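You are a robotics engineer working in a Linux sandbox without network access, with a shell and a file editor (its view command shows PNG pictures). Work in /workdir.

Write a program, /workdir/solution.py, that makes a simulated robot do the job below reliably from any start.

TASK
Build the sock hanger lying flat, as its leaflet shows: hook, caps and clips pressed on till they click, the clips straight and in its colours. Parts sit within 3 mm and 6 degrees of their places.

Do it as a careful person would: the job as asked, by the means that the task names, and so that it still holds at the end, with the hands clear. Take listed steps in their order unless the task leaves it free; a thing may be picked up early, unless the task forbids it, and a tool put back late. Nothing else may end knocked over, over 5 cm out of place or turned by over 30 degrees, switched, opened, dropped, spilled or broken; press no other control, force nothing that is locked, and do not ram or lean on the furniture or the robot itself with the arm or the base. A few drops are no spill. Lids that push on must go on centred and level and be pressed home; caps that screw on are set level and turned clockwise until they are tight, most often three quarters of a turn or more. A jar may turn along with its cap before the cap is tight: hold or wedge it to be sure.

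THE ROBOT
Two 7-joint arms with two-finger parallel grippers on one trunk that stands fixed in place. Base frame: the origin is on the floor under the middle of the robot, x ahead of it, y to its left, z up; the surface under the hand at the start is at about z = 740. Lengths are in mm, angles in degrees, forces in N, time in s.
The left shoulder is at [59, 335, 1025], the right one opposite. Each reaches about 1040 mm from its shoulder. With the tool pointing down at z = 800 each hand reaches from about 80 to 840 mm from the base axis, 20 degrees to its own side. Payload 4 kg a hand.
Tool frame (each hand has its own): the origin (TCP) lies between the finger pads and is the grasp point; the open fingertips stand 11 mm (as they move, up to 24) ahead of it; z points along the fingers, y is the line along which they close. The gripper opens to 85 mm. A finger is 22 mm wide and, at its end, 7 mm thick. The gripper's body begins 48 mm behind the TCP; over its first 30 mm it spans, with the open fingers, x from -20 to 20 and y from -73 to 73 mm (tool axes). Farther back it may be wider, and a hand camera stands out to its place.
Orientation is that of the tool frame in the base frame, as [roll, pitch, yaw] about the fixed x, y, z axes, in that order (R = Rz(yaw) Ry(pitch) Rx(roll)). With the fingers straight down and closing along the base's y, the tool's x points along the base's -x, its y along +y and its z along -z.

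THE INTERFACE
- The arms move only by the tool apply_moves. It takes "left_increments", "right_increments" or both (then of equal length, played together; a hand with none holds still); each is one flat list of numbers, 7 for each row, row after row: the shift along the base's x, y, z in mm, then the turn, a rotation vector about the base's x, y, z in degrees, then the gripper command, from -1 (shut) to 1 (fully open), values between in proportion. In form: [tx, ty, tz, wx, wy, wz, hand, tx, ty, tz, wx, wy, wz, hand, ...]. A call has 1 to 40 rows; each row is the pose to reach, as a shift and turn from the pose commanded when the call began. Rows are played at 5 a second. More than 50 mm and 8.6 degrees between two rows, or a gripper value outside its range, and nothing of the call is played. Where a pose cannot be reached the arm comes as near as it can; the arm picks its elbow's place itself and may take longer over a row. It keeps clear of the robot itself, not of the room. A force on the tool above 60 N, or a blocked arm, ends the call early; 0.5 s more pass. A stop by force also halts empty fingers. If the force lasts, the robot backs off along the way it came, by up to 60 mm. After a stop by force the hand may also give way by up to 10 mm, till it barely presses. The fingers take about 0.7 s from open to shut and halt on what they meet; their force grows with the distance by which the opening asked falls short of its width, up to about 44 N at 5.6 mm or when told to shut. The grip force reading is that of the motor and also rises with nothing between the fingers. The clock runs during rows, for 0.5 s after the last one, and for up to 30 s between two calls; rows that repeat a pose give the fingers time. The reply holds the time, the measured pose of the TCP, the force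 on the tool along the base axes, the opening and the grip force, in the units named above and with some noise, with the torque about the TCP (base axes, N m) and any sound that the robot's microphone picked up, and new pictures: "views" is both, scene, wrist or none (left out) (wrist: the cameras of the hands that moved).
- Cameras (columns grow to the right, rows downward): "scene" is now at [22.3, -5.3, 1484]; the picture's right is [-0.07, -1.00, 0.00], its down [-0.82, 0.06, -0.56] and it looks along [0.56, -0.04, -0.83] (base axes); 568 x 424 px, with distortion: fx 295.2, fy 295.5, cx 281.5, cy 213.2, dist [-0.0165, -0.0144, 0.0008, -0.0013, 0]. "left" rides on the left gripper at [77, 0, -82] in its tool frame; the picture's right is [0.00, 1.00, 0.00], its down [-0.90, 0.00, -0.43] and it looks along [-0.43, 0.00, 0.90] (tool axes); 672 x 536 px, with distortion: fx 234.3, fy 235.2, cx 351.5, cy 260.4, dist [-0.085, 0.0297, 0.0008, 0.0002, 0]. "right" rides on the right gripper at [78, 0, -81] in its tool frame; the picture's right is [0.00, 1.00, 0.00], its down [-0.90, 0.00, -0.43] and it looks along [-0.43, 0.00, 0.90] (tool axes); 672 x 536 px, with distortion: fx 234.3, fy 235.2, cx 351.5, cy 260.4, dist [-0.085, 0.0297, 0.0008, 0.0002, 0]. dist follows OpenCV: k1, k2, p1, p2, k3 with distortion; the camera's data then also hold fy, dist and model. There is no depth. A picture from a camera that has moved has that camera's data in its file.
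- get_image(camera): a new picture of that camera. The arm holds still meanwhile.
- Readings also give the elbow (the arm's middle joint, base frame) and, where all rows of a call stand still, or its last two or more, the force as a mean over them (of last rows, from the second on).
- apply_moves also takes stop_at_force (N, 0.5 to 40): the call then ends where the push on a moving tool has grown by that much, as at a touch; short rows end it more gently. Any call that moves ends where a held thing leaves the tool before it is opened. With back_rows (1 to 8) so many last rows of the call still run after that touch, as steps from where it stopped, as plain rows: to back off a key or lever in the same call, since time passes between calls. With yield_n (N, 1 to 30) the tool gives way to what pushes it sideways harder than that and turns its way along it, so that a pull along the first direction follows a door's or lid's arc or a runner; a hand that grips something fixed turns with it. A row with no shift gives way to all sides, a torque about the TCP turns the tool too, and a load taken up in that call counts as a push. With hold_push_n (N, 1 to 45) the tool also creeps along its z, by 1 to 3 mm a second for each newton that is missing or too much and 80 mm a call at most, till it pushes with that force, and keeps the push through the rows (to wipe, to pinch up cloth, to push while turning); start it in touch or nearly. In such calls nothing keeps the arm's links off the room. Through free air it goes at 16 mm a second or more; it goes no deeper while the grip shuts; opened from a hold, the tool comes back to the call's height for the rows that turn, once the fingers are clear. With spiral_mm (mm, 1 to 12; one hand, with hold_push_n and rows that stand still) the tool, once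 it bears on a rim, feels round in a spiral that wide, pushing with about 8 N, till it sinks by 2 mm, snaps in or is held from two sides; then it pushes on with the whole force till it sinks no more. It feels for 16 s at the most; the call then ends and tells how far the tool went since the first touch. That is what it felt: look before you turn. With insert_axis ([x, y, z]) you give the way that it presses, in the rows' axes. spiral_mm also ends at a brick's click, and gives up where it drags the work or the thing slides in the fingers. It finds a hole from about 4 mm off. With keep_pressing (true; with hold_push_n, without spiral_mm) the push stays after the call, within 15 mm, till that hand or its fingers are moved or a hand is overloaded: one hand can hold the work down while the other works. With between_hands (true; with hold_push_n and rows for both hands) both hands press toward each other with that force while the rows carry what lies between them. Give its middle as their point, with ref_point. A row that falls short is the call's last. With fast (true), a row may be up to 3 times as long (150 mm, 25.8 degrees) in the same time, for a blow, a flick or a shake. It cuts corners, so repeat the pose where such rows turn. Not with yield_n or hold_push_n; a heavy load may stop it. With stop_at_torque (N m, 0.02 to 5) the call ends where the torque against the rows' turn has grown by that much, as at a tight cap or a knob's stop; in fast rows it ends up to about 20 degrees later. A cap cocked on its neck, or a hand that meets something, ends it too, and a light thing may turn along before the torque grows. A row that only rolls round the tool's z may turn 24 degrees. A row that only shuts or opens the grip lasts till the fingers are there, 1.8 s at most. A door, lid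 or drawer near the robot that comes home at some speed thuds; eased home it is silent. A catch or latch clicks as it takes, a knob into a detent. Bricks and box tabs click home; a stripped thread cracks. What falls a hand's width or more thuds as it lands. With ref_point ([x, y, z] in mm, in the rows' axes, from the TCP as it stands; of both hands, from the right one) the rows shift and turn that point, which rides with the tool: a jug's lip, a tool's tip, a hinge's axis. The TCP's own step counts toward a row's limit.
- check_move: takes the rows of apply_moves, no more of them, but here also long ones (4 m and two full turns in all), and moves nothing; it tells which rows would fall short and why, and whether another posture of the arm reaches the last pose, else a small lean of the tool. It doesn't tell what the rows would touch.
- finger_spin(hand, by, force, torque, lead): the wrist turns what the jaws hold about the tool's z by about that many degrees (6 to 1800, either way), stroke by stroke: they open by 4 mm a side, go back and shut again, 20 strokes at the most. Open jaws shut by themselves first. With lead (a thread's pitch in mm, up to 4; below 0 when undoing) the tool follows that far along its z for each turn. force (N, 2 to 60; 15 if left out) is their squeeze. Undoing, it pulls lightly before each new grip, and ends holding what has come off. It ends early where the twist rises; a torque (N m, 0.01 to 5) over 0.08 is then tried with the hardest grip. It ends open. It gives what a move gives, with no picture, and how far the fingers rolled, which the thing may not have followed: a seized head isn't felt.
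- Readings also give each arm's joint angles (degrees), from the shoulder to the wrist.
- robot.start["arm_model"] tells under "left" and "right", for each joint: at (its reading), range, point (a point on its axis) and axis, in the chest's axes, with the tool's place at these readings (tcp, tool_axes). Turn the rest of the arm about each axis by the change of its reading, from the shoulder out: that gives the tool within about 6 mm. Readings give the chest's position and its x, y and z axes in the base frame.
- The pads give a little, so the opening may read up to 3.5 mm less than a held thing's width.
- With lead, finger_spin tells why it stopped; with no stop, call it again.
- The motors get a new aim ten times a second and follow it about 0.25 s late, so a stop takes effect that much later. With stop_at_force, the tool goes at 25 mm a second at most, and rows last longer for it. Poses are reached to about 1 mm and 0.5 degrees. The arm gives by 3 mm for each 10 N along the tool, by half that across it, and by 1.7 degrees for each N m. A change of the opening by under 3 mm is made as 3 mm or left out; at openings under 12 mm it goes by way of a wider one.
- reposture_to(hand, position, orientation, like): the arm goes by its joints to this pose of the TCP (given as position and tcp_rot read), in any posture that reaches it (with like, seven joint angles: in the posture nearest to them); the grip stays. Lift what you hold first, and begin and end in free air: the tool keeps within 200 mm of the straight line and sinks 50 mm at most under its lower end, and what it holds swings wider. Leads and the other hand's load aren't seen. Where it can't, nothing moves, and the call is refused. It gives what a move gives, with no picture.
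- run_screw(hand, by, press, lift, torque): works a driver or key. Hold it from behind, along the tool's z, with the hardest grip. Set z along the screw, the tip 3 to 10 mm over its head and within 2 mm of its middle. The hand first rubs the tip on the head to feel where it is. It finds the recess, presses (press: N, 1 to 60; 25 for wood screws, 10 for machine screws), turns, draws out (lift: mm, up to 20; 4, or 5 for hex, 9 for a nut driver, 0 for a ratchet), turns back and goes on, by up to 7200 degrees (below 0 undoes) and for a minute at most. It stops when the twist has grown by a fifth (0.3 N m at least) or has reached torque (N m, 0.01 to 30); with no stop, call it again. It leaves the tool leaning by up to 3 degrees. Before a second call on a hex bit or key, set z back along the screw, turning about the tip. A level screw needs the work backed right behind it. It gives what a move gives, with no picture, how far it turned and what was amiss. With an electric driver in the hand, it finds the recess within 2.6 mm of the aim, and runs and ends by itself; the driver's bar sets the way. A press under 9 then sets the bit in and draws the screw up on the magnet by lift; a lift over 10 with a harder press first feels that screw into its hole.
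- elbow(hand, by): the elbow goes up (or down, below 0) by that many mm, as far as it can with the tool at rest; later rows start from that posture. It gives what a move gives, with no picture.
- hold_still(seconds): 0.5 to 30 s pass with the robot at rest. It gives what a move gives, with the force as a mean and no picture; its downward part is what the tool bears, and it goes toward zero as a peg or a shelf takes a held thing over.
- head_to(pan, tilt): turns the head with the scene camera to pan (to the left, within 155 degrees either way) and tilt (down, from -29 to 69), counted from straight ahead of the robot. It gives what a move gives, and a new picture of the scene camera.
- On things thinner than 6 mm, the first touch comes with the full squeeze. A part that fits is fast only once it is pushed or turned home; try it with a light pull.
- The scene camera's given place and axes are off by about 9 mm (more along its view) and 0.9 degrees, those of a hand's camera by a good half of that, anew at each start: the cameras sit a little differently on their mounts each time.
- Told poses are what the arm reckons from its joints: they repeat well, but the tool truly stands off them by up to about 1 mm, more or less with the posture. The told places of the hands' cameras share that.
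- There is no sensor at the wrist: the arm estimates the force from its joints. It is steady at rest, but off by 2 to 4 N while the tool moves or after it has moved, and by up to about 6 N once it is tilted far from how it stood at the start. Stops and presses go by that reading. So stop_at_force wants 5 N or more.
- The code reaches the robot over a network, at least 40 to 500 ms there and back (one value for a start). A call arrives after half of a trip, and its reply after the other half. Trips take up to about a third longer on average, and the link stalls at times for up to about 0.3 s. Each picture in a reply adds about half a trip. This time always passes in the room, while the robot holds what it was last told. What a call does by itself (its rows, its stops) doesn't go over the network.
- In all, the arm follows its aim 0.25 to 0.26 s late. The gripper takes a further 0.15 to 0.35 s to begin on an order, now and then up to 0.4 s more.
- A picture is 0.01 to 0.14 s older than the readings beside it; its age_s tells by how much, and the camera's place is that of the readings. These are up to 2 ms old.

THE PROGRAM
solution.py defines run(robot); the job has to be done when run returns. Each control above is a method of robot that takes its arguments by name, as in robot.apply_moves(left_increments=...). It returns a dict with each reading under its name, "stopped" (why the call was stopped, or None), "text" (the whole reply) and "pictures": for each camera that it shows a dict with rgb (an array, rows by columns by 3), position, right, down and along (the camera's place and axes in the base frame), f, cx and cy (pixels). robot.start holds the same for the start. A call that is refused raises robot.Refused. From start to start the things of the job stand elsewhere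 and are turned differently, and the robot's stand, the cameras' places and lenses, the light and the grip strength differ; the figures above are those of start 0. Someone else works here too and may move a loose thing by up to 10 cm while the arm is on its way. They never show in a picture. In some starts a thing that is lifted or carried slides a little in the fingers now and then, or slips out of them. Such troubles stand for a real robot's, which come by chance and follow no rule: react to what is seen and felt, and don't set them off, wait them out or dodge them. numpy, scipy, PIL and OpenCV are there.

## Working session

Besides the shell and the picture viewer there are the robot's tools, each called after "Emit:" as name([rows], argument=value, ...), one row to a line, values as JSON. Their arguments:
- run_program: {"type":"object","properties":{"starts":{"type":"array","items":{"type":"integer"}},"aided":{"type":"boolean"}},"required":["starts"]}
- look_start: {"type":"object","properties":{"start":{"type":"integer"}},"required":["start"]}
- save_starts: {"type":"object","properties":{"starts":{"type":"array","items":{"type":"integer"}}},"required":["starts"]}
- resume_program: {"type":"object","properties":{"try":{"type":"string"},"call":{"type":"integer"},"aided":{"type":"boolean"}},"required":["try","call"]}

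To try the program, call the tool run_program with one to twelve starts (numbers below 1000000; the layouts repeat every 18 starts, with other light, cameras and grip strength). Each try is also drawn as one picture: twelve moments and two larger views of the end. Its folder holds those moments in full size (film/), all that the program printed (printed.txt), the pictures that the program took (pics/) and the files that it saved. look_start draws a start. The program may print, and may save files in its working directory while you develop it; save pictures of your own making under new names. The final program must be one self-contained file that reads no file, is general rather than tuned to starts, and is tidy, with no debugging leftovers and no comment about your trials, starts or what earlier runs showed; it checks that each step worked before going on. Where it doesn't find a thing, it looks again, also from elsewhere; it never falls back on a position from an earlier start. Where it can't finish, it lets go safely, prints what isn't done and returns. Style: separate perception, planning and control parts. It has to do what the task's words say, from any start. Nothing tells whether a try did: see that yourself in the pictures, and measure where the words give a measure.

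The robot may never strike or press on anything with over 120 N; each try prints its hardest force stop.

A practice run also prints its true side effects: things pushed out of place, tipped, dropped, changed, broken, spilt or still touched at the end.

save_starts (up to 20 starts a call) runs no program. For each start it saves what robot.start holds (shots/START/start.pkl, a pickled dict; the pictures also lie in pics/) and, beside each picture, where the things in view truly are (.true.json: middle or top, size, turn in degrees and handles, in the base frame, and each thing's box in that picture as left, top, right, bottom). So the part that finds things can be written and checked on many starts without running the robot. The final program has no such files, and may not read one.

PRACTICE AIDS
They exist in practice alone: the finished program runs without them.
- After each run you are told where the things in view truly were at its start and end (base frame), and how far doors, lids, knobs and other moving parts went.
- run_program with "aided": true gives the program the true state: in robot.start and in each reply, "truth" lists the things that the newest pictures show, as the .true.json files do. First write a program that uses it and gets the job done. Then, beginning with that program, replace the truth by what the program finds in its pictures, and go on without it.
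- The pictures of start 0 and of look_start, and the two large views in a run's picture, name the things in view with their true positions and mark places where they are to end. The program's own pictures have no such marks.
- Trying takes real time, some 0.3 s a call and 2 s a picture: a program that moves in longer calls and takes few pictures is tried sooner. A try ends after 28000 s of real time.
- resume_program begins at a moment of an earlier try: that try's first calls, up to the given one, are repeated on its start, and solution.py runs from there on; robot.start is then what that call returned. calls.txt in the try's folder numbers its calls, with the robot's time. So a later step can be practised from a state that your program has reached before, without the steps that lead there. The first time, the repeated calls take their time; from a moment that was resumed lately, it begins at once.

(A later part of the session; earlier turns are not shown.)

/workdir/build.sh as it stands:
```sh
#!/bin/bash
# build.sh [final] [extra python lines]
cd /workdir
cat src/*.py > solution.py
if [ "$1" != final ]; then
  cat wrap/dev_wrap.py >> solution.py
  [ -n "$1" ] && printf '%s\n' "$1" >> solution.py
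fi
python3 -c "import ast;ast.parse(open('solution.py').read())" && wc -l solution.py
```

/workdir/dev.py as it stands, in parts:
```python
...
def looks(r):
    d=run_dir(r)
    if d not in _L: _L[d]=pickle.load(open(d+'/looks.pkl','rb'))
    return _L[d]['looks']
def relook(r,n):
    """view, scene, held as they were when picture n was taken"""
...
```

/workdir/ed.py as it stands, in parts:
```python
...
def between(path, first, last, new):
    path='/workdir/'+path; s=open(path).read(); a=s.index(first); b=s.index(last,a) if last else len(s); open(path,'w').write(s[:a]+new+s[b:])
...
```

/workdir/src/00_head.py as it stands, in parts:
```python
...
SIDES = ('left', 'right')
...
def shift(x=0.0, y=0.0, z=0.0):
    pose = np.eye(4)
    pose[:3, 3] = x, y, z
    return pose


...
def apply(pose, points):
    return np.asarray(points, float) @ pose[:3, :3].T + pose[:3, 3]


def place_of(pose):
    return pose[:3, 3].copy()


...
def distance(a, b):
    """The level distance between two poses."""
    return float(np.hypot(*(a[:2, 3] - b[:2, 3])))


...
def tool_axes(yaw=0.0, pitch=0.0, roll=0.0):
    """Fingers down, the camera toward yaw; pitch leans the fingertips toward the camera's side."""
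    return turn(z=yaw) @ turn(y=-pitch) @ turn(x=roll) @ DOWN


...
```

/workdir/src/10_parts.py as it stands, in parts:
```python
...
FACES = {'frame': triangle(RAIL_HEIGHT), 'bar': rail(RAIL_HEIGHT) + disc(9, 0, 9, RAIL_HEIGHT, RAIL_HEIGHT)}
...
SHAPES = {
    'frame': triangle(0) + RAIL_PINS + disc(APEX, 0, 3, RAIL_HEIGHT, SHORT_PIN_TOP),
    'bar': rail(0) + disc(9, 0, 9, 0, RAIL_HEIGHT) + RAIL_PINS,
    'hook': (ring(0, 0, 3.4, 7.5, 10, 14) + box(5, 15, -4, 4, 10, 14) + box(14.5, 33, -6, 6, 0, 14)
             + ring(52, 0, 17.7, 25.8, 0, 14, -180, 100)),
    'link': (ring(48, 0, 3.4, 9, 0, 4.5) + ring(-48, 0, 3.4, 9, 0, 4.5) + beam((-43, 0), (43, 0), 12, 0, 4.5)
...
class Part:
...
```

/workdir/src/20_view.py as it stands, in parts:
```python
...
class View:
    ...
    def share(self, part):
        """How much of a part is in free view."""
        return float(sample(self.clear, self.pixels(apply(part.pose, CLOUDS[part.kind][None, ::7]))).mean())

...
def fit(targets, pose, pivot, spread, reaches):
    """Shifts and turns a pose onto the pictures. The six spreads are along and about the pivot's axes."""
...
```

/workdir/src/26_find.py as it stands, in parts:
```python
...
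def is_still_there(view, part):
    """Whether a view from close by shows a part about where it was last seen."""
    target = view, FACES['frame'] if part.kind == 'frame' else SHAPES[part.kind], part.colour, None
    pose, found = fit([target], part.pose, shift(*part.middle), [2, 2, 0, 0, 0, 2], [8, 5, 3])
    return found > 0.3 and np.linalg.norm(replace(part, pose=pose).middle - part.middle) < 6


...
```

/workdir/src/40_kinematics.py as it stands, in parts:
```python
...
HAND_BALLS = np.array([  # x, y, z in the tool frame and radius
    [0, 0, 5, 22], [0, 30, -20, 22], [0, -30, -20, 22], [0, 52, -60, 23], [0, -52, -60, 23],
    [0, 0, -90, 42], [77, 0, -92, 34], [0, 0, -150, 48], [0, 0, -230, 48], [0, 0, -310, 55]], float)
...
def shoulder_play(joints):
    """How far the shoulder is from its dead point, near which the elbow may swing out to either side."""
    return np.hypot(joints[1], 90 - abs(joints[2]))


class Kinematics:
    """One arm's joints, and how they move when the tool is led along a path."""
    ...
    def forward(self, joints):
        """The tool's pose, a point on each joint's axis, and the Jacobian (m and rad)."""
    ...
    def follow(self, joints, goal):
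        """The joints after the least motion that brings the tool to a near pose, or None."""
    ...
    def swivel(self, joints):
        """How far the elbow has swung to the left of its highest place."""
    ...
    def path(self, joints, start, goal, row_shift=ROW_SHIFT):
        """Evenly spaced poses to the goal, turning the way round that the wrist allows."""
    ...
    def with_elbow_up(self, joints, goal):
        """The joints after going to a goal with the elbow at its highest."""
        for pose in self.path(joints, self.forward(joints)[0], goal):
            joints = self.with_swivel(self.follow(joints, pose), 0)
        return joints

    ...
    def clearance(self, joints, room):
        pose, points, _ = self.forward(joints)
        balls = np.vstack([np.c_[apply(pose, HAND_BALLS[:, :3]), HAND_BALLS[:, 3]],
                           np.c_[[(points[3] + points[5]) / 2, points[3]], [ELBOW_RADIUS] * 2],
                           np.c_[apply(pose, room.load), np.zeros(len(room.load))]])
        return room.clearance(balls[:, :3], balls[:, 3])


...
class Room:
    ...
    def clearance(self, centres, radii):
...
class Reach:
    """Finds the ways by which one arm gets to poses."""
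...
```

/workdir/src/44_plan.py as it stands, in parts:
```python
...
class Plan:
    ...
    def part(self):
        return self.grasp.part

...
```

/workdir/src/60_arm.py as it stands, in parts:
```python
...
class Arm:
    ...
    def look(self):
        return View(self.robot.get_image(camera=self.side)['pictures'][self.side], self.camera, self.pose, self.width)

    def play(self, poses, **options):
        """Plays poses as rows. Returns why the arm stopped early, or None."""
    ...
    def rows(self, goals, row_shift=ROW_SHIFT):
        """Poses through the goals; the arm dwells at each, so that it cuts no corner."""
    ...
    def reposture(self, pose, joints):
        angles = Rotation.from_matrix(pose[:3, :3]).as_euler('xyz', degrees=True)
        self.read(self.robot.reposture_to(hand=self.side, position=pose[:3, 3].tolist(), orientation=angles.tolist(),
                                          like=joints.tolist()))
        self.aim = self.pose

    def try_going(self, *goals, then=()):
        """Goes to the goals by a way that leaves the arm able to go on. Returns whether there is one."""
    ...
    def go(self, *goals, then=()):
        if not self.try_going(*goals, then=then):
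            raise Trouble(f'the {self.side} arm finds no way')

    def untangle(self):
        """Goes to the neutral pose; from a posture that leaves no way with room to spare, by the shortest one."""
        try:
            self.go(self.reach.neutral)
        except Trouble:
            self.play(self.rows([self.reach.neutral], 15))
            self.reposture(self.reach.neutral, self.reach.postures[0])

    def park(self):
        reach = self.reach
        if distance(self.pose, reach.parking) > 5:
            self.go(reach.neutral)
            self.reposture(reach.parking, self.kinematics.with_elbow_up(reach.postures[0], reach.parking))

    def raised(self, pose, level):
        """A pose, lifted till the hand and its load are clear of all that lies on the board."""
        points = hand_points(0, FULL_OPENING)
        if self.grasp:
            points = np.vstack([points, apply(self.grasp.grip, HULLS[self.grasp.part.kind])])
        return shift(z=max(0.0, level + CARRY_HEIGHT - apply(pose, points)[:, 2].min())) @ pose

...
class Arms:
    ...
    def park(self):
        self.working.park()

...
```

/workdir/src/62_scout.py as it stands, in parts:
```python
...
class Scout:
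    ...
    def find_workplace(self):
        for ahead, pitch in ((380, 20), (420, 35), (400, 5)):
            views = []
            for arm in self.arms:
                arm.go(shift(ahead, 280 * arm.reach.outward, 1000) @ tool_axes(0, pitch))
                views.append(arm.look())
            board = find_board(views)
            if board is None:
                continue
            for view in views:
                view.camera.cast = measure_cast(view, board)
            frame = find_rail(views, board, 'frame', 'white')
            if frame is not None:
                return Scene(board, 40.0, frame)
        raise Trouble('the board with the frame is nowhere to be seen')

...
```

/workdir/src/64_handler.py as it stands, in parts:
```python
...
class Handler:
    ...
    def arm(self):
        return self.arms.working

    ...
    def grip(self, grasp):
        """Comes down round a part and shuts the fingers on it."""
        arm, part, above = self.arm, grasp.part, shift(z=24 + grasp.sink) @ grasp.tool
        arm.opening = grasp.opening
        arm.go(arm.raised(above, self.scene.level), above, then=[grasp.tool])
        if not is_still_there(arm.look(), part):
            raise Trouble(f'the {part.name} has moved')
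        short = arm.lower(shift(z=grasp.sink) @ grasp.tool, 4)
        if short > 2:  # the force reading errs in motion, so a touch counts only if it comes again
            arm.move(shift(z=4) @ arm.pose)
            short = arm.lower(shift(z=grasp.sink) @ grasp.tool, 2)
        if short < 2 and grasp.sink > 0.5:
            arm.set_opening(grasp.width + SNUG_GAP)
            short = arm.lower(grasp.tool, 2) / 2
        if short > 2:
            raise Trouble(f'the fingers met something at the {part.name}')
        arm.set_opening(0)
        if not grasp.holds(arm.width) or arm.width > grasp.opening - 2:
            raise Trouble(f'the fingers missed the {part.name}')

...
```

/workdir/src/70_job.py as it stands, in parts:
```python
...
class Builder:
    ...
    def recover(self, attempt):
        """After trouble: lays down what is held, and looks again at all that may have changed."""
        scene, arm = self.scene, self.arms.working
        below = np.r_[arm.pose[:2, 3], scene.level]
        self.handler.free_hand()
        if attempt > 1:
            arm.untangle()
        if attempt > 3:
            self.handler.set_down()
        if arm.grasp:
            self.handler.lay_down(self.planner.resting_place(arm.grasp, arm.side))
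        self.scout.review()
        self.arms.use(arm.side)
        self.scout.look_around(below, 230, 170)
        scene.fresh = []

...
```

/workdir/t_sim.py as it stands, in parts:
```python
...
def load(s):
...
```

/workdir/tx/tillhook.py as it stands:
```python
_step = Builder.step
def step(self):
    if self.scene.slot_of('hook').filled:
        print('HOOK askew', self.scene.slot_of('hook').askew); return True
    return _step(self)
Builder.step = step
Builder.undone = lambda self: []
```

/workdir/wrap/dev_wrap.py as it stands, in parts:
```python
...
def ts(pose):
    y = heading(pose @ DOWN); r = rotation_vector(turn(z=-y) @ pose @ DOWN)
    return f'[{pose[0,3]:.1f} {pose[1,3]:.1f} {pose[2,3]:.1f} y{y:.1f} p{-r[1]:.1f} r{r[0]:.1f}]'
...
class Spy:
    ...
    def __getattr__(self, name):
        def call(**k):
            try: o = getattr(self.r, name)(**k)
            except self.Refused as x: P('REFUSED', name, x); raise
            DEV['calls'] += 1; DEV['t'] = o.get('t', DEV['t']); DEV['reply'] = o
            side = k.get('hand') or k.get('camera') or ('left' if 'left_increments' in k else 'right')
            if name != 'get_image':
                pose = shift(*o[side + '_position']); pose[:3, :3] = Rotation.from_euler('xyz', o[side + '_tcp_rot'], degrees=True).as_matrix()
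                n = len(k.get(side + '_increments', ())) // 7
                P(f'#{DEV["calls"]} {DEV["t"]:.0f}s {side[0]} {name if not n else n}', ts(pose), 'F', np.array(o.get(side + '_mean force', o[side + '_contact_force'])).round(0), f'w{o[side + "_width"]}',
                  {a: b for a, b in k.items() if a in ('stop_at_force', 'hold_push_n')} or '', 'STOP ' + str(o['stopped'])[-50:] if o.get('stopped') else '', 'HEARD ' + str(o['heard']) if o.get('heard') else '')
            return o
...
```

```bash
cd /workdir && cat > t_tmp.py <<'E'
from dev import *
np.set_printoptions(precision=0,suppress=True,linewidth=200)
seen={}
for f in sorted(glob.glob('runs/*/looks.pkl')):
    st=pickle.load(open(f,'rb'))['start']; s=int(f.split('start')[1].split('/')[0])
    if st['t']<0.5: seen[s]=st
for s,st in sorted(seen.items(),key=lambda x:(x[0]%18,x[0])):
    out=[]
    for side in SIDES:
        k=Kinematics(st,side); r=Reach(k,side); j=k.zero; o=[]
        for G in [shift(a,280*r.outward,1000)@tool_axes(0,p) for a,p in ((380,20),(460,10),(520,30))]+[r.neutral]:
            route=r.route(j,[G],[],np.zeros((0,3))); m=99
            if route is None: o.append(None); break
            for posture,leg in route:
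                if posture is not None: j=posture
                for g in leg:
                    for q in k.path(j,k.forward(j)[0],g): j=k.follow(j,q); m=min(m,shoulder_play(j))
            o.append((len(route),round(m),r.route(j,[r.neutral],[],np.zeros((0,3))) is not None))
        out.append((k.zero[:3],o[:3]))
    print(s%18,s,*out)
E
python3 t_tmp.py
```

```text
0 0 (array([ -7.,  30., -43.]), [(1, 57, True), (1, 61, True), (1, 61, True)]) (array([ -8.,  19., -45.]), [(1, 50, True), (1, 56, True), (1, 56, True)])
0 36 (array([  7.,  21., -32.]), [(1, 63, True), (1, 73, True), (1, 74, True)]) (array([-39.,  40., -83.]), [(2, 40, True), (1, 83, True), (1, 81, True)])
0 54 (array([ -8.,  29., -39.]), [(1, 60, True), (1, 65, True), (1, 65, True)]) (array([-30.,  22., -72.]), [(1, 29, False), None])
0 72 (array([-10.,  28., -42.]), [(1, 57, True), (1, 61, True), (1, 61, True)]) (array([-25.,  33., -64.]), [(1, 43, False), None])
0 90 (array([ -9.,  19., -49.]), [(1, 47, True), (1, 51, True), (1, 51, True)]) (array([-30.,  33., -58.]), [(1, 47, False), (1, 37, True), (1, 38, True)])
1 1 (array([-22.,  22., -47.]), [(1, 50, True), (1, 50, True), (1, 50, True)]) (array([  3.,  21., -37.]), [(1, 58, True), (1, 67, True), (1, 68, True)])
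1 55 (array([-26.,  32., -45.]), [(1, 56, True), (1, 53, True), (1, 53, True)]) (array([-15.,  31., -52.]), [(1, 50, True), (1, 49, True), (1, 49, True)])
1 73 (array([-30.,  23., -56.]), [(1, 42, False), (1, 37, True), (1, 38, True)]) (array([ -8.,  33., -45.]), [(1, 56, True), (1, 59, True), (1, 59, True)])
2 2 (array([ -0.,  18., -35.]), [(1, 59, True), (1, 67, True), (1, 67, True)]) (array([-11.,  18., -47.]), [(1, 48, True), (1, 52, True), (1, 52, True)])
2 56 (array([ -8.,  19., -24.]), [(1, 70, True), (1, 73, True), (1, 74, True)]) (array([ -9.,  31., -46.]), [(1, 55, True), (1, 58, True), (1, 58, True)])
2 74 (array([-15.,  30., -52.]), [(1, 49, True), (1, 48, True), (1, 49, True)]) (array([ -5.,  19., -43.]), [(1, 52, True), (1, 58, True), (1, 59, True)])
3 3 (array([-10.,  24., -33.]), [(1, 64, True), (1, 69, True), (1, 70, True)]) (array([  2.,  23., -38.]), [(1, 58, True), (1, 66, True), (1, 67, True)])
3 39 (array([-35.,  25., -65.]), [(1, 36, False), None]) (array([ -6.,  19., -44.]), [(1, 51, True), (1, 57, True), (1, 58, True)])
3 57 (array([-28.,  33., -70.]), [(1, 39, False), None]) (array([-15.,  32., -50.]), [(1, 51, True), (1, 51, True), (1, 51, True)])
3 75 (array([ -8.,  25., -35.]), [(1, 61, True), (1, 67, True), (1, 68, True)]) (array([-22.,  33., -62.]), [(1, 44, False), None])
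3 93 (array([-14.,  30., -51.]), [(1, 50, True), (1, 50, True), (1, 50, True)]) (array([ -7.,  31., -45.]), [(1, 56, True), (1, 59, True), (1, 59, True)])
4 4 (array([ -5.,  20., -45.]), [(1, 51, True), (1, 57, True), (1, 58, True)]) (array([-45.,  39., -87.]), [(2, 38, True), (1, 87, True), (1, 86, True)])
4 58 (array([ 11.,  24., -31.]), [(1, 65, True), (1, 76, True), (1, 77, True)]) (array([-28.,  31., -66.]), [(1, 40, False), None])
4 76 (array([ 12.,  20., -26.]), [(1, 69, True), (1, 79, True), (1, 80, True)]) (array([-25.,  28., -57.]), [(1, 44, False), (1, 40, True), (1, 40, True)])
5 5 (array([  3.,  33., -36.]), [(1, 64, True), (1, 70, True), (1, 71, True)]) (array([-24.,  32., -59.]), [(1, 45, False), (1, 37, True), (1, 38, True)])
5 59 (array([ -3.,  32., -42.]), [(1, 59, True), (1, 63, True), (1, 64, True)]) (array([-44.,  36., -86.]), [(2, 35, True), (1, 88, True), (1, 86, True)])
5 77 (array([  9.,  34., -31.]), [(1, 69, True), (1, 77, True), (1, 78, True)]) (array([-42.,  35., -82.]), [(2, 31, False), None])
5 95 (array([ 14.,  21., -23.]), [(1, 71, True), (1, 82, True), (1, 83, True)]) (array([-37.,  35., -79.]), [(1, 33, False), None])
6 6 (array([  7.,  20., -30.]), [(1, 65, True), (1, 74, True), (1, 75, True)]) (array([-37.,  37., -80.]), [(2, 37, True), (1, 83, True), (1, 82, True)])
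6 60 (array([-10.,  29., -41.]), [(1, 58, True), (1, 62, True), (1, 62, True)]) (array([-28.,  31., -66.]), [(1, 39, False), None])
6 78 (array([ -1.,  18., -37.]), [(1, 58, True), (1, 65, True), (1, 65, True)]) (array([-30.,  38., -69.]), [(1, 40, False), None])
7 7 (array([-28.,  31., -68.]), [(1, 39, False), None]) (array([ -3.,  20., -40.]), [(1, 55, True), (1, 62, True), (1, 62, True)])
7 61 (array([-10.,  24., -35.]), [(1, 62, True), (1, 67, True), (1, 67, True)]) (array([-15.,  16., -49.]), [(1, 46, True), (1, 48, True), (1, 48, True)])
7 79 (array([ -2.,  22., -26.]), [(1, 69, True), (1, 75, True), (1, 76, True)]) (array([-15.,  16., -48.]), [(1, 46, True), (1, 49, True), (1, 49, True)])
7 97 (array([-30.,  19., -67.]), [(1, 31, False), None]) (array([ -9.,  18., -45.]), [(1, 50, True), (1, 54, True), (1, 55, True)])
8 8 (array([ -7.,  27., -39.]), [(1, 59, True), (1, 64, True), (1, 65, True)]) (array([-21.,  19., -58.]), [(1, 38, False), (1, 37, True), (1, 38, True)])
8 62 (array([-29.,  32., -69.]), [(1, 39, False), None]) (array([ -7.,  31., -45.]), [(1, 55, True), (1, 58, True), (1, 59, True)])
8 80 (array([ -1.,  11., -27.]), [(1, 65, True), (1, 69, True), (1, 70, True)]) (array([ -7.,  18., -44.]), [(1, 50, True), (1, 56, True), (1, 56, True)])
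9 9 (array([-19.,  27., -49.]), [(1, 50, True), (1, 51, True), (1, 51, True)]) (array([-19.,  31., -55.]), [(1, 47, False), (1, 44, True), (1, 44, True)])
9 63 (array([ -9.,  20., -27.]), [(1, 67, True), (1, 71, True), (1, 72, True)]) (array([  6.,  19., -31.]), [(1, 63, True), (1, 72, True), (1, 73, True)])
9 81 (array([-15.,  27., -47.]), [(1, 52, True), (1, 54, True), (1, 54, True)]) (array([-17.,  31., -51.]), [(1, 51, True), (1, 50, True), (1, 50, True)])
10 10 (array([  2.,  15., -29.]), [(1, 64, True), (1, 71, True), (1, 72, True)]) (array([ -2.,  20., -41.]), [(1, 54, True), (1, 61, True), (1, 61, True)])
10 28 (array([-29.,  34., -71.]), [(1, 39, False), None]) (array([-17.,  30., -54.]), [(1, 48, True), (1, 46, True), (1, 46, True)])
10 64 (array([  9.,  18., -25.]), [(1, 68, True), (1, 77, True), (1, 78, True)]) (array([-25.,  33., -66.]), [(1, 41, False), None])
11 11 (array([ 13.,  36., -27.]), [(1, 73, True), (1, 83, True), (1, 84, True)]) (array([-39.,  35., -80.]), [(1, 32, False), None])
11 65 (array([  3.,  33., -35.]), [(1, 65, True), (1, 71, True), (1, 72, True)]) (array([45., 23., 70.]), [(1, 31, False), None])
12 12 (array([-36.,  31., -70.]), [(1, 38, False), None]) (array([-10.,  30., -48.]), [(1, 53, True), (1, 55, True), (1, 55, True)])
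12 66 (array([-13.,  28., -41.]), [(1, 57, True), (1, 61, True), (1, 62, True)]) (array([-27.,  32., -66.]), [(1, 40, False), None])
13 13 (array([  4.,  33., -35.]), [(1, 66, True), (1, 73, True), (1, 73, True)]) (array([-24.,  28., -55.]), [(1, 46, False), (1, 43, True), (1, 43, True)])
13 67 (array([ -1.,  16., -34.]), [(1, 60, True), (1, 67, True), (1, 67, True)]) (array([-21.,  35., -54.]), [(1, 51, True), (1, 45, True), (1, 45, True)])
14 14 (array([-13.,  24., -37.]), [(1, 59, True), (1, 64, True), (1, 64, True)]) (array([-36.,  38., -79.]), [(2, 39, True), (1, 82, True), (1, 81, True)])
14 68 (array([-10.,  33., -49.]), [(1, 53, True), (1, 54, True), (1, 54, True)]) (array([ -6.,  19., -44.]), [(1, 51, True), (1, 57, True), (1, 57, True)])
14 104 (array([ -3.,  23., -28.]), [(1, 67, True), (1, 73, True), (1, 74, True)]) (array([-15.,  31., -49.]), [(1, 52, True), (1, 52, True), (1, 53, True)])
15 33 (array([ -6.,  29., -39.]), [(1, 60, True), (1, 65, True), (1, 66, True)]) (array([-16.,  30., -51.]), [(1, 50, True), (1, 50, True), (1, 50, True)])
15 51 (array([ -4.,  16., -37.]), [(1, 56, True), (1, 62, True), (1, 62, True)]) (array([-17.,  16., -50.]), [(1, 45, True), (1, 46, True), (1, 47, True)])
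15 69 (array([ -3.,  12., -31.]), [(1, 61, True), (1, 65, True), (1, 66, True)]) (array([-21.,  32., -59.]), [(1, 45, False), (1, 39, True), (1, 40, True)])
16 34 (array([ 10.,  35., -31.]), [(1, 70, True), (1, 78, True), (1, 79, True)]) (array([35., 31., 59.]), [(1, 44, True), (1, 41, True), (1, 40, True)])
16 52 (array([ 16.,  35., -27.]), [(1, 73, True), (1, 81, True), (1, 83, True)]) (array([-48.,  31., -85.]), [(1, 30, False), None])
16 70 (array([ 12.,  35., -28.]), [(1, 72, True), (1, 81, True), (1, 82, True)]) (array([45., 27., 73.]), [(2, 32, False), None])
17 35 (array([ -5.,  22., -27.]), [(1, 68, True), (1, 74, True), (1, 75, True)]) (array([ -6.,  19., -44.]), [(1, 51, True), (1, 56, True), (1, 57, True)])
17 53 (array([  1.,   9., -21.]), [(1, 71, True), (1, 72, True), (1, 73, True)]) (array([ -2.,  32., -40.]), [(1, 60, True), (1, 65, True), (1, 65, True)])
17 71 (array([ -5.,  29., -38.]), [(1, 60, True), (1, 66, True), (1, 66, True)]) (array([-19.,  30., -53.]), [(1, 48, True), (1, 47, True), (1, 47, True)])
```

```bash
cd /workdir && cat > t_tmp.py <<'E'
from dev import *
np.set_printoptions(precision=0,suppress=True,linewidth=200)
seen={}
for f in sorted(glob.glob('runs/*/looks.pkl')):
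    st=pickle.load(open(f,'rb'))['start']; s=int(f.split('start')[1].split('/')[0])
    if st['t']<0.5: seen[s]=st
A=[]
for s,st in sorted(seen.items(),key=lambda x:(x[0]%18,x[0])):
    for side in SIDES:
        k=Kinematics(st,side); r=Reach(k,side); j=k.zero; G=shift(380,280*r.outward,1000)@tool_axes(0,20)
        e=k.with_elbow_up(r.postures[0],G); ts=np.linspace(0,1,20); js=j+(e-j)*ts[:,None]
        P=np.array([place_of(k.forward(x)[0]) for x in js]); line=P[0]+(P[-1]-P[0])*ts[:,None]
        inner=min((r.outward*apply(k.forward(x)[0],HAND_BALLS[:,:3])[:,1]-HAND_BALLS[:,3]).min() for x in js)
        A.append((*P[0]*[1,r.outward,1],np.linalg.norm(P-line,axis=1).max(),P[:,2].min()-min(P[0,2],P[-1,2]),k.clearance(j,r.room),min(k.clearance(x,r.room) for x in js),inner,P[:,0].max(),*e))
A=np.array(A); print(A.min(0)); print(A.max(0))
E
python3 t_tmp.py
```

```text
[ 409.   74.  986.    4.  -38. -107. -107.   -1.  409.   14.   -8.    1.  126.    7.   42.  -17.]
[ 538.  354. 1096.   56.    0.  143.   66.  205.  538.   14.   -8.    1.  126.    7.   42.  -17.]
```

```bash
cd /workdir && python3 - <<'E'
import sys; sys.path.insert(0,'/workdir'); from ed import *
between(A,"    def untangle(self):","    def raised(self",'''    def go_upright(self, pose):
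        """Goes to a high pose by way of the neutral one, and ends with the elbow at its highest."""
        if not self.try_going(self.reach.neutral):  # where no way has room to spare, the shortest has to do
            self.play(self.rows([self.reach.neutral], 15))
        self.reposture(pose, self.kinematics.with_elbow_up(self.reach.postures[0], pose))

''')
sub(A,"        self.working.park()","""        arm = self.working
        if distance(arm.pose, arm.reach.parking) > 5:
            arm.go_upright(arm.reach.parking)""")
sub(J,"            arm.untangle()","            arm.go_upright(arm.reach.neutral)")
sub(SC,"((380, 20), (420, 35), (400, 5))","((380, 20), (460, 35), (420, 5))")
sub(SC,"                arm.go(shift(ahead,","                arm.go_upright(shift(ahead,")
sub(W,"""                  {a: b for a""","""                  'J', np.round(o[side + '_joint angles'][:3]).astype(int), 'E', round(o[side + '_elbow'][1]), {a: b for a""")
E
cat > t_tmp.py <<'E'
from dev import *
np.set_printoptions(precision=0,suppress=True,linewidth=200)
seen={}
for f in sorted(glob.glob('runs/*/looks.pkl')):
    st=pickle.load(open(f,'rb'))['start']; s=int(f.split('start')[1].split('/')[0])
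    if st['t']<0.5: seen[s]=st
for s,st in sorted(seen.items(),key=lambda x:(x[0]%18,x[0])):
    for side in SIDES:
        k=Kinematics(st,side); r=Reach(k,side); j=k.zero
        route=r.route(j,[r.neutral],[],np.zeros((0,3))); m=99
        if route is None: print(s,side,'none',j); continue
        for posture,leg in route:
            if posture is not None: j=posture
            for g in leg:
                for q in k.path(j,k.forward(j)[0],g): j=k.follow(j,q); m=min(m,shoulder_play(j))
        if m<40 or len(route)>1: print(s,side,len(route),round(m),round(shoulder_play(k.zero)),round(k.swivel(k.zero)),round(k.swivel(j)),end='; ')
E
python3 t_tmp.py; ./build.sh "MOST_TROUBLES = 14; MOST_STEPS = 160"; cat > t_tmp2.py <<'E'
from dev import *
rng=np.random.default_rng(0); R={}
def measure(v,part):
    target = v, FACES['frame'] if part.kind == 'frame' else SHAPES[part.kind], part.colour, None
    pose, found = fit([target], part.pose, shift(*part.middle), [2, 2, 0, 0, 0, 2], [8, 5, 3])
    return found, np.linalg.norm(replace(part, pose=pose).middle - part.middle), v.share(part)
for d in sorted(glob.glob('runs/'+sys.argv[1])):
    r=d.split('/')[-1]
    for l in looks(r):
        if 'there' in l:
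            v,sc,_=relook(r,l['n']); p=Part(*l['there']); a=rng.uniform(0,6.3)
            q=replace(p,pose=shift(20*np.cos(a),20*np.sin(a))@p.pose)
            R.setdefault(p.kind,[]).append((*measure(v,p),*measure(v,q)[:2]))
for k,a in R.items():
    a=np.array(a); print(k,len(a),'found',np.sort(a[:,0])[:5],'moved',np.sort(a[:,1])[-5:],'share',np.sort(a[:,2])[:3],'displaced found',np.sort(a[:,3])[-6:])
E
python3 t_tmp2.py '068_*'
```

```text
54 right 1 30 28 -29 -9; 39 left 1 37 35 31 8; 57 left 1 39 39 40 10; 4 right 1 38 39 -52 -16; 59 right 1 36 36 -49 -15; 77 right 1 35 36 -46 -14; 95 right 1 36 36 -45 -13; 6 right 1 38 38 -47 -14; 60 right 1 40 39 -36 -8; 7 left 1 39 38 37 9; 97 left 1 31 30 24 8; 8 right 1 39 37 -21 -5; 62 left 1 39 38 39 9; 28 left 1 40 39 41 10; 11 right 1 36 36 -46 -13; 65 right 1 32 31 29 8; 12 left 1 38 37 36 9; 14 right 1 40 40 -48 -14; 52 right 1 32 32 -44 -14; 70 right 1 33 32 34 9; 2925 solution.py
clip 70 found [0.48 0.49 0.51 0.52 0.52] moved [0.72 0.79 0.83 1.   1.26] share [1. 1. 1.] displaced found [0.23 0.23 0.24 0.24 0.24 0.26]
hook 5 found [0.71 0.71 0.74 0.75 0.75] moved [0.38 0.39 0.5  0.67 0.68] share [1. 1. 1.] displaced found [0.04 0.04 0.04 0.05 0.06]
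bar 5 found [0.91 0.94 0.95 0.95 0.96] moved [0.25 0.4  0.61 0.62 1.01] share [0.58 0.77 0.78] displaced found [0.   0.   0.02 0.02 0.89]
link 14 found [0.05 0.43 0.68 0.73 0.77] moved [0.41 0.48 0.65 1.22 2.77] share [0.97 1.   1.  ] displaced found [0.4  0.4  0.4  0.42 0.46 0.49]
cap 25 found [0.39 0.87 0.89 0.9  0.91] moved [0.67 0.88 1.31 1.87 3.02] share [1. 1. 1.] displaced found [0.16 0.17 0.17 0.17 0.26 0.34]
```

```bash
cd /workdir && python3 - <<'E'
import sys; sys.path.insert(0,'/workdir'); from ed import *
sub(H,"        if not is_still_there(arm.look(), part):","        if part.failures < 2 and not is_still_there(arm.look(), part):")
E
./build.sh "MOST_TROUBLES = 5; MOST_STEPS = 60
$(cat tx/tillhook.py)"
```

```text
2932 solution.py
```

Emit:
resume_program(try="062_start97", call=84)

```text
start 97: the program ran to its end; ended at 548 s after 181 calls; force stops 0; side effects: none; picture: runs/072_start97/film.png
truly, at the start (base frame, mm): white hanger frame middle [665.0, 35.0, 760.0], turned -90.0 degrees; teal hanger bar middle [524.0, 2.0, 760.0], turned 91.0 degrees; grey hanger link middle [737.0, 262.0, 755.0], turned 166.0 degrees; grey hanger link middle [735.0, -201.0, 755.0], turned 69.0 degrees; teal hanger hook middle [758.0, -83.0, 756.0], turned 168.0 degrees; black press cap middle [807.0, 393.0, 746.0], turned 89.0 degrees; black press cap middle [743.0, 61.0, 755.0], turned -126.0 degrees; black press cap middle [699.0, -327.0, 755.0], turned 136.0 degrees; black press cap middle [832.0, -281.0, 746.0], turned 37.0 degrees; red hanger clip middle [469.0, 129.0, 756.0], turned 6.0 degrees; yellow hanger clip middle [471.0, -191.0, 756.0], turned -6.0 degrees; blue hanger clip middle [461.0, 461.0, 756.0], turned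 -130.0 degrees; blue hanger clip middle [580.0, -270.0, 756.0], turned -90.0 degrees; yellow hanger clip middle [481.0, -411.0, 755.0], turned 7.0 degrees; red hanger clip middle [597.0, 235.0, 756.0], turned -85.0 degrees; blue hanger clip middle [646.0, -181.0, 756.0], turned 172.0 degrees
truly, at the end (base frame, mm): white hanger frame middle [666.0, 35.0, 760.0], turned -90.0 degrees; teal hanger bar middle [524.0, 2.0, 760.0], turned 91.0 degrees; grey hanger link middle [737.0, 262.0, 755.0], turned 166.0 degrees; grey hanger link middle [735.0, -201.0, 755.0], turned 69.0 degrees; teal hanger hook middle [481.0, 212.0, 756.0], turned -10.0 degrees; black press cap middle [807.0, 393.0, 746.0], turned 89.0 degrees; black press cap middle [706.0, 120.0, 755.0], turned -126.0 degrees; black press cap middle [699.0, -327.0, 755.0], turned 136.0 degrees; black press cap middle [832.0, -281.0, 746.0], turned 37.0 degrees; red hanger clip middle [643.0, 288.0, 756.0], turned -90.0 degrees; yellow hanger clip middle [471.0, -191.0, 756.0], turned -6.0 degrees; blue hanger clip middle [461.0, 461.0, 756.0], turned -130.0 degrees; blue hanger clip middle [580.0, -270.0, 756.0], turned -90.0 degrees; yellow hanger clip middle [481.0, -411.0, 755.0], turned 7.0 degrees; red hanger clip middle [597.0, 235.0, 756.0], turned -85.0 degrees; blue hanger clip middle [646.0, -181.0, 756.0], turned 173.0 degrees
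Stopped: the job makes no headway
The sock hanger is built.
```

```bash
cd /workdir && sed -n 1,22p runs/072_start97/log.txt | cut -c1-160; n=$(grep -n "next_plan" runs/072_start97/log.txt | head -1 | cut -d: -f1); sed -n "$n,$((n+75))p" runs/072_start97/log.txt | cut -c1-220
```

```text
> find_workplace
  #1 186s r 8 [499.2 -259.9 879.9 y-0.0 p0.2 r-0.0] F [-0.  0. -1.] w85.3 J [19 29 14] E -269   
  #2 189s r reposture_to [379.8 -280.1 999.9 y0.0 p19.9 r0.2] F [ 1. -0.  1.] w85.3 J [17 -8  4] E -352   
  #3 picture 004_right
  #4 192s l 8 [500.3 259.8 880.0 y0.0 p-0.0 r-0.1] F [-2.  1. -0.] w85.3 J [ 8 29  0] E 305   
  #5 194s l reposture_to [379.8 280.3 1000.3 y0.2 p19.9 r-0.2] F [-2. -2. -1.] w85.3 J [12 -8 -1] E 347   
  #6 picture 007_left
< find_workplace <<run_path>.Scene object at 0x7f6b8298be00> (0.6s)
> survey left
  #7 197s r 5 [500.8 -259.8 879.6 y0.1 p0.1 r-0.4] F [ 0. -1. -2.] w85.3 J [10 29  2] E -298   
  #8 200s r reposture_to [249.5 -399.7 1000.3 y0.1 p0.0 r-0.2] F [ 0.  0. -1.] w85.3 J [-17 -12   2] E -310   
  #9 201s l 4 [502.5 316.8 996.7 y-0.2 p0.2 r0.1] F [-2.  1.  1.] w85.3 J [ 6 20  6] E 321   
  #10 picture 011_left
  #11 203s l 4 [627.0 314.8 979.3 y-0.0 p15.0 r-0.1] F [-2.  0. -1.] w85.3 J [ 5 28  5] E 318   
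  #12 picture 013_left
  #13 207s l 11 [626.0 79.1 914.8 y-70.2 p10.0 r0.2] F [-0.  0.  0.] w85.3 J [ 13  44 -14] E 269   
  #14 picture 015_left
  #15 211s l 18 [615.5 -31.5 915.0 y59.9 p9.9 r-0.0] F [-1.  1.  0.] w85.3 J [45 58 24] E 83   
  #16 picture 017_left
  #17 215s l 12 [587.1 78.7 872.5 y-2.2 p10.3 r-24.9] F [ 0. -2. -1.] w85.3 J [  2  40 -19] E 326   
  #18 picture 019_left
  #19 217s l 5 [585.1 21.5 824.9 y-0.2 p9.9 r0.3] F [-1.  1.  0.] w85.3 J [38 47  8] E 147   
> next_plan
< next_plan Plan(left G(teal hook r3 [816.4 -89.0 748.5 h129.2 t90.0] s0.80 tool[764.6 -75.9 812.7 y-21.8 p28.0 r-0.0] w14.0 o40.0) -> [468.6 177.3 754.2 h69.5 t45.0]) (0.2s)
#45 277s r 8 [499.9 -259.5 880.4 y-0.2 p-0.0 r-0.1] F [ 0.  0. -1.] w85.3 J [  0  30 -13] E -336   
#46 280s r reposture_to [250.0 -399.8 1000.1 y0.2 p0.1 r-0.2] F [ 0. -0. -0.] w85.3 J [-18 -12   2] E -309   
> look_at teal hook r3 [816.4 -89.0 748.5 h129.2 t90.0] s0.80 -21.77
  #47 284s l 17 [756.2 -70.4 849.0 y-21.3 p21.7 r-1.4] F [-2.  1. -2.] w85.3 J [ 27  66 -13] E 161   
  #48 picture 049_left
  observe view49 [778.04 -81.22 769.88] 110 (1.1s)
     fresh teal hook r3 [816.3 -89.3 748.5 h129.4 t90.0] s0.93 moved [-0.1  -0.36  0.  ]
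> next_plan
< next_plan Plan(left G(teal hook r3 [816.3 -89.3 748.5 h129.4 t90.0] s0.93 tool[764.5 -76.4 812.7 y-21.6 p28.0 r-0.0] w14.0 o40.0) -> [468.6 177.3 754.2 h69.5 t45.0]) (0.2s)
> pick G(teal hook r3 [816.3 -89.3 748.5 h129.4 t90.0] s0.93 tool[764.5 -76.4 812.7 y-21.6 p28.0 r-0.0] w14.0 o40.0)
  #49 287s l 5 [765.0 -76.7 837.5 y-21.4 p28.0 r-0.2] F [-1. -1.  1.] w40.3 J [ 27  64 -15] E 165   
  #50 picture 051_left
  THERE True teal hook r3 [816.3 -89.3 748.5 h129.4 t90.0] s0.93 view51
  #51 290s l 8 [764.4 -76.4 812.9 y-21.4 p28.0 r-0.2] F [-1.  0. -1.] w40.3 J [ 27  65 -14] E 162 {'stop_at_force': 8}  
  #52 291s l 1 [764.4 -76.5 813.1 y-21.5 p28.2 r0.3] F [-2. -1. -1.] w14.1 J [ 27  65 -14] E 161   
  #53 294s l 7 [764.5 -75.9 863.0 y-21.5 p28.2 r0.3] F [-2. -1. -2.] w14.1 J [ 27  62 -14] E 167   
> lay_down [468.6 177.3 754.2 h69.5 t45.0]
  #54 295s l 2 [764.7 -76.2 879.9 y-21.6 p28.2 r0.3] F [-2. -1. -1.] w14.1 J [ 27  61 -15] E 168   
  #55 297s l reposture_to [764.5 -75.9 879.5 y-21.4 p28.1 r0.2] F [-2. -1. -2.] w14.1 J [32 60  2] E 140   
  #56 300s l 14 [503.7 239.2 841.0 y-74.3 p28.7 r-47.0] F [ 0. -2. -0.] w14.1 J [-27  72 -44] E 516   
  #57 picture 058_left
  held teal hook r3 [468.2 177.2 795.8 h68.7 t45.1] s0.94 moved [-0.36  1.26  0.5 ] [ 0.33 -0.27 -1.11]
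  observe view58 [488.97 227.2  756.14] 100 (1.0s)
  #58 303s l 2 [503.5 240.0 820.1 y-74.2 p29.8 r-47.4] F [-1. -1. -1.] w14.1 J [-27  74 -44] E 520   
  #59 305s l 8 [503.8 240.0 799.4 y-74.2 p29.8 r-47.5] F [-2. -1.  2.] w14.1 J [-27  76 -43] E 520 {'stop_at_force': 8} STOP es on the row's line, as far along as the tool got 
  #60 307s l 1 [503.8 239.9 799.2 y-74.3 p29.9 r-47.6] F [-1. -1.  1.] w19.9 J [-27  76 -43] E 520   
  #61 310s l 11 [518.5 255.7 836.9 y-74.3 p29.9 r-47.6] F [-1. -1.  0.] w19.9 J [-27  74 -43] E 518   
> next_plan
< next_plan Plan(left G(teal hook r0 [488.9 182.7 749.1 h90.0 t0.0] s0.93 tool[488.9 180.4 782.2 y90.0 p12.0 r-0.0] w15.0 o31.0) -> <the hook>) (0.0s)
> look_at teal hook r0 [488.9 182.7 749.1 h90.0 t0.0] s0.93 90.02
  #62 311s l 2 [517.9 256.6 880.3 y-74.1 p30.0 r-47.7] F [-2. -1. -0.] w85.3 J [-27  70 -44] E 517   
  #63 315s l reposture_to [517.5 256.5 880.6 y-74.5 p30.1 r-47.6] F [-1. -1. -2.] w85.3 J [-4 63 15] E 365   
  #64 321s l 26 [490.8 218.3 840.3 y84.3 p13.1 r-1.7] F [-2.  0.  0.] w85.3 J [66 57 77] E 8   
  #65 323s l 2 [489.0 216.8 838.5 y90.3 p12.3 r-0.0] F [-2. -1.  2.] w85.3 J [64 58 77] E 9   
  #66 picture 067_left
  observe view67 [488.84 226.7  756.14] 110 (2.0s)
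     fresh teal hook r0 [474.6 176.6 749.1 h80.2 t0.0] s0.86 moved [-14.3   -6.15   0.  ]
     new teal hook r3 [532.1 97.6 756.5 h74.6 t90.0] s0.49
> next_plan
< next_plan Plan(left G(teal hook r3 [532.1 97.6 756.5 h74.6 t90.0] s0.49 tool[520.6 147.4 810.4 y95.1 p0.0 r-0.0] w14.0 o40.0) -> [619.0 379.6 754.2 h-20.5 t45.0]) (0.2s)
> look_at teal hook r3 [532.1 97.6 756.5 h74.6 t90.0] s0.49 95.12
  #67 326s l 2 [489.5 217.2 880.1 y90.3 p12.3 r-0.1] F [-3. -1.  0.] w85.3 J [65 56 81] E 16   
  #68 331s l reposture_to [489.4 217.7 880.4 y90.5 p12.2 r-0.0] F [-2.  1. -1.] w85.3 J [24 32  3] E 243   
  #69 332s l 4 [523.0 126.7 853.9 y94.8 p12.1 r-0.2] F [-3.  0.  1.] w85.3 J [32 42  4] E 185   
  #70 picture 071_left
  observe view71 [521.44 138.05 771.95] 110 (1.8s)
     gone teal hook r3 [532.1 97.6 756.5 h74.6 t90.0] s0.49
> next_plan
< next_plan Plan(left G(teal hook r0 [473.9 177.4 749.1 h80.3 t0.0] s0.79 tool[473.6 175.2 782.2 y80.3 p12.0 r-0.0] w15.0 o31.0) -> <the hook>) (0.0s)
> look_at teal hook r0 [473.9 177.4 749.1 h80.3 t0.0] s0.79 80.26
  #71 336s l 4 [479.8 210.4 839.2 y80.3 p12.1 r-0.0] F [-1. -1.  0.] w85.3 J [25 34  1] E 236   
  #72 picture 073_left
  observe view73 [481.39 220.78 756.14] 110 (1.9s)
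     fresh teal hook r0 [474.4 176.6 749.1 h80.2 t0.0] s0.86 moved [ 0.42 -0.79  0.  ]
     new teal hook r3 [531.8 97.5 756.5 h74.2 t90.0] s0.44
> next_plan
< next_plan Plan(left G(teal hook r3 [531.8 97.5 756.5 h74.2 t90.0] s0.44 tool[520.6 147.3 810.4 y94.7 p-0.0 r-0.0] w14.0 o40.0) -> [619.0 379.6 754.2 h-20.5 t45.0]) (0.2s)
> look_at teal hook r3 [531.8 97.5 756.5 h74.2 t90.0] s0.44 94.75
  #73 340s l 4 [522.1 127.4 854.1 y94.6 p12.1 r-0.2] F [-2.  1.  1.] w85.3 J [32 42  4] E 186   
  #74 picture 075_left
  observe view75 [521.39 137.99 771.95] 110 (1.9s)
     gone teal hook r3 [531.8 97.5 756.5 h74.2 t90.0] s0.44
> next_plan
< next_plan Plan(left G(teal hook r0 [474.2 177.2 749.1 h80.2 t0.0] s0.79 tool[473.9 175.0 782.2 y80.2 p12.0 r-0.0] w15.0 o31.0) -> <the hook>) (0.0s)
> look_at teal hook r0 [474.2 177.2 749.1 h80.2 t0.0] s0.79 80.25
  #75 344s l 4 [479.9 210.4 838.9 y80.3 p12.0 r-0.1] F [-1.  1.  1.] w85.3 J [25 34  1] E 237   
  #76 picture 077_left
  observe view77 [481.7  220.6  756.14] 110 (2.1s)
     fresh teal hook r0 [474.2 176.9 749.1 h80.2 t0.0] s0.87 moved [-0.04 -0.38  0.  ]
     new teal hook r3 [531.7 97.5 756.5 h74.5 t90.0] s0.44
> next_plan
< next_plan Plan(left G(teal hook r3 [531.7 97.5 756.5 h74.5 t90.0] s0.44 tool[520.3 147.2 810.4 y95.0 p0.0 r-0.0] w14.0 o40.0) -> [619.0 379.6 754.2 h-20.5 t45.0]) (0.2s)
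> look_at teal hook r3 [531.7 97.5 756.5 h74.5 t90.0] s0.44 94.99
  #77 348s l 4 [521.6 127.9 854.3 y95.0 p11.9 r-0.0] F [-1.  2.  1.] w85.3 J [32 42  4] E 187   
```

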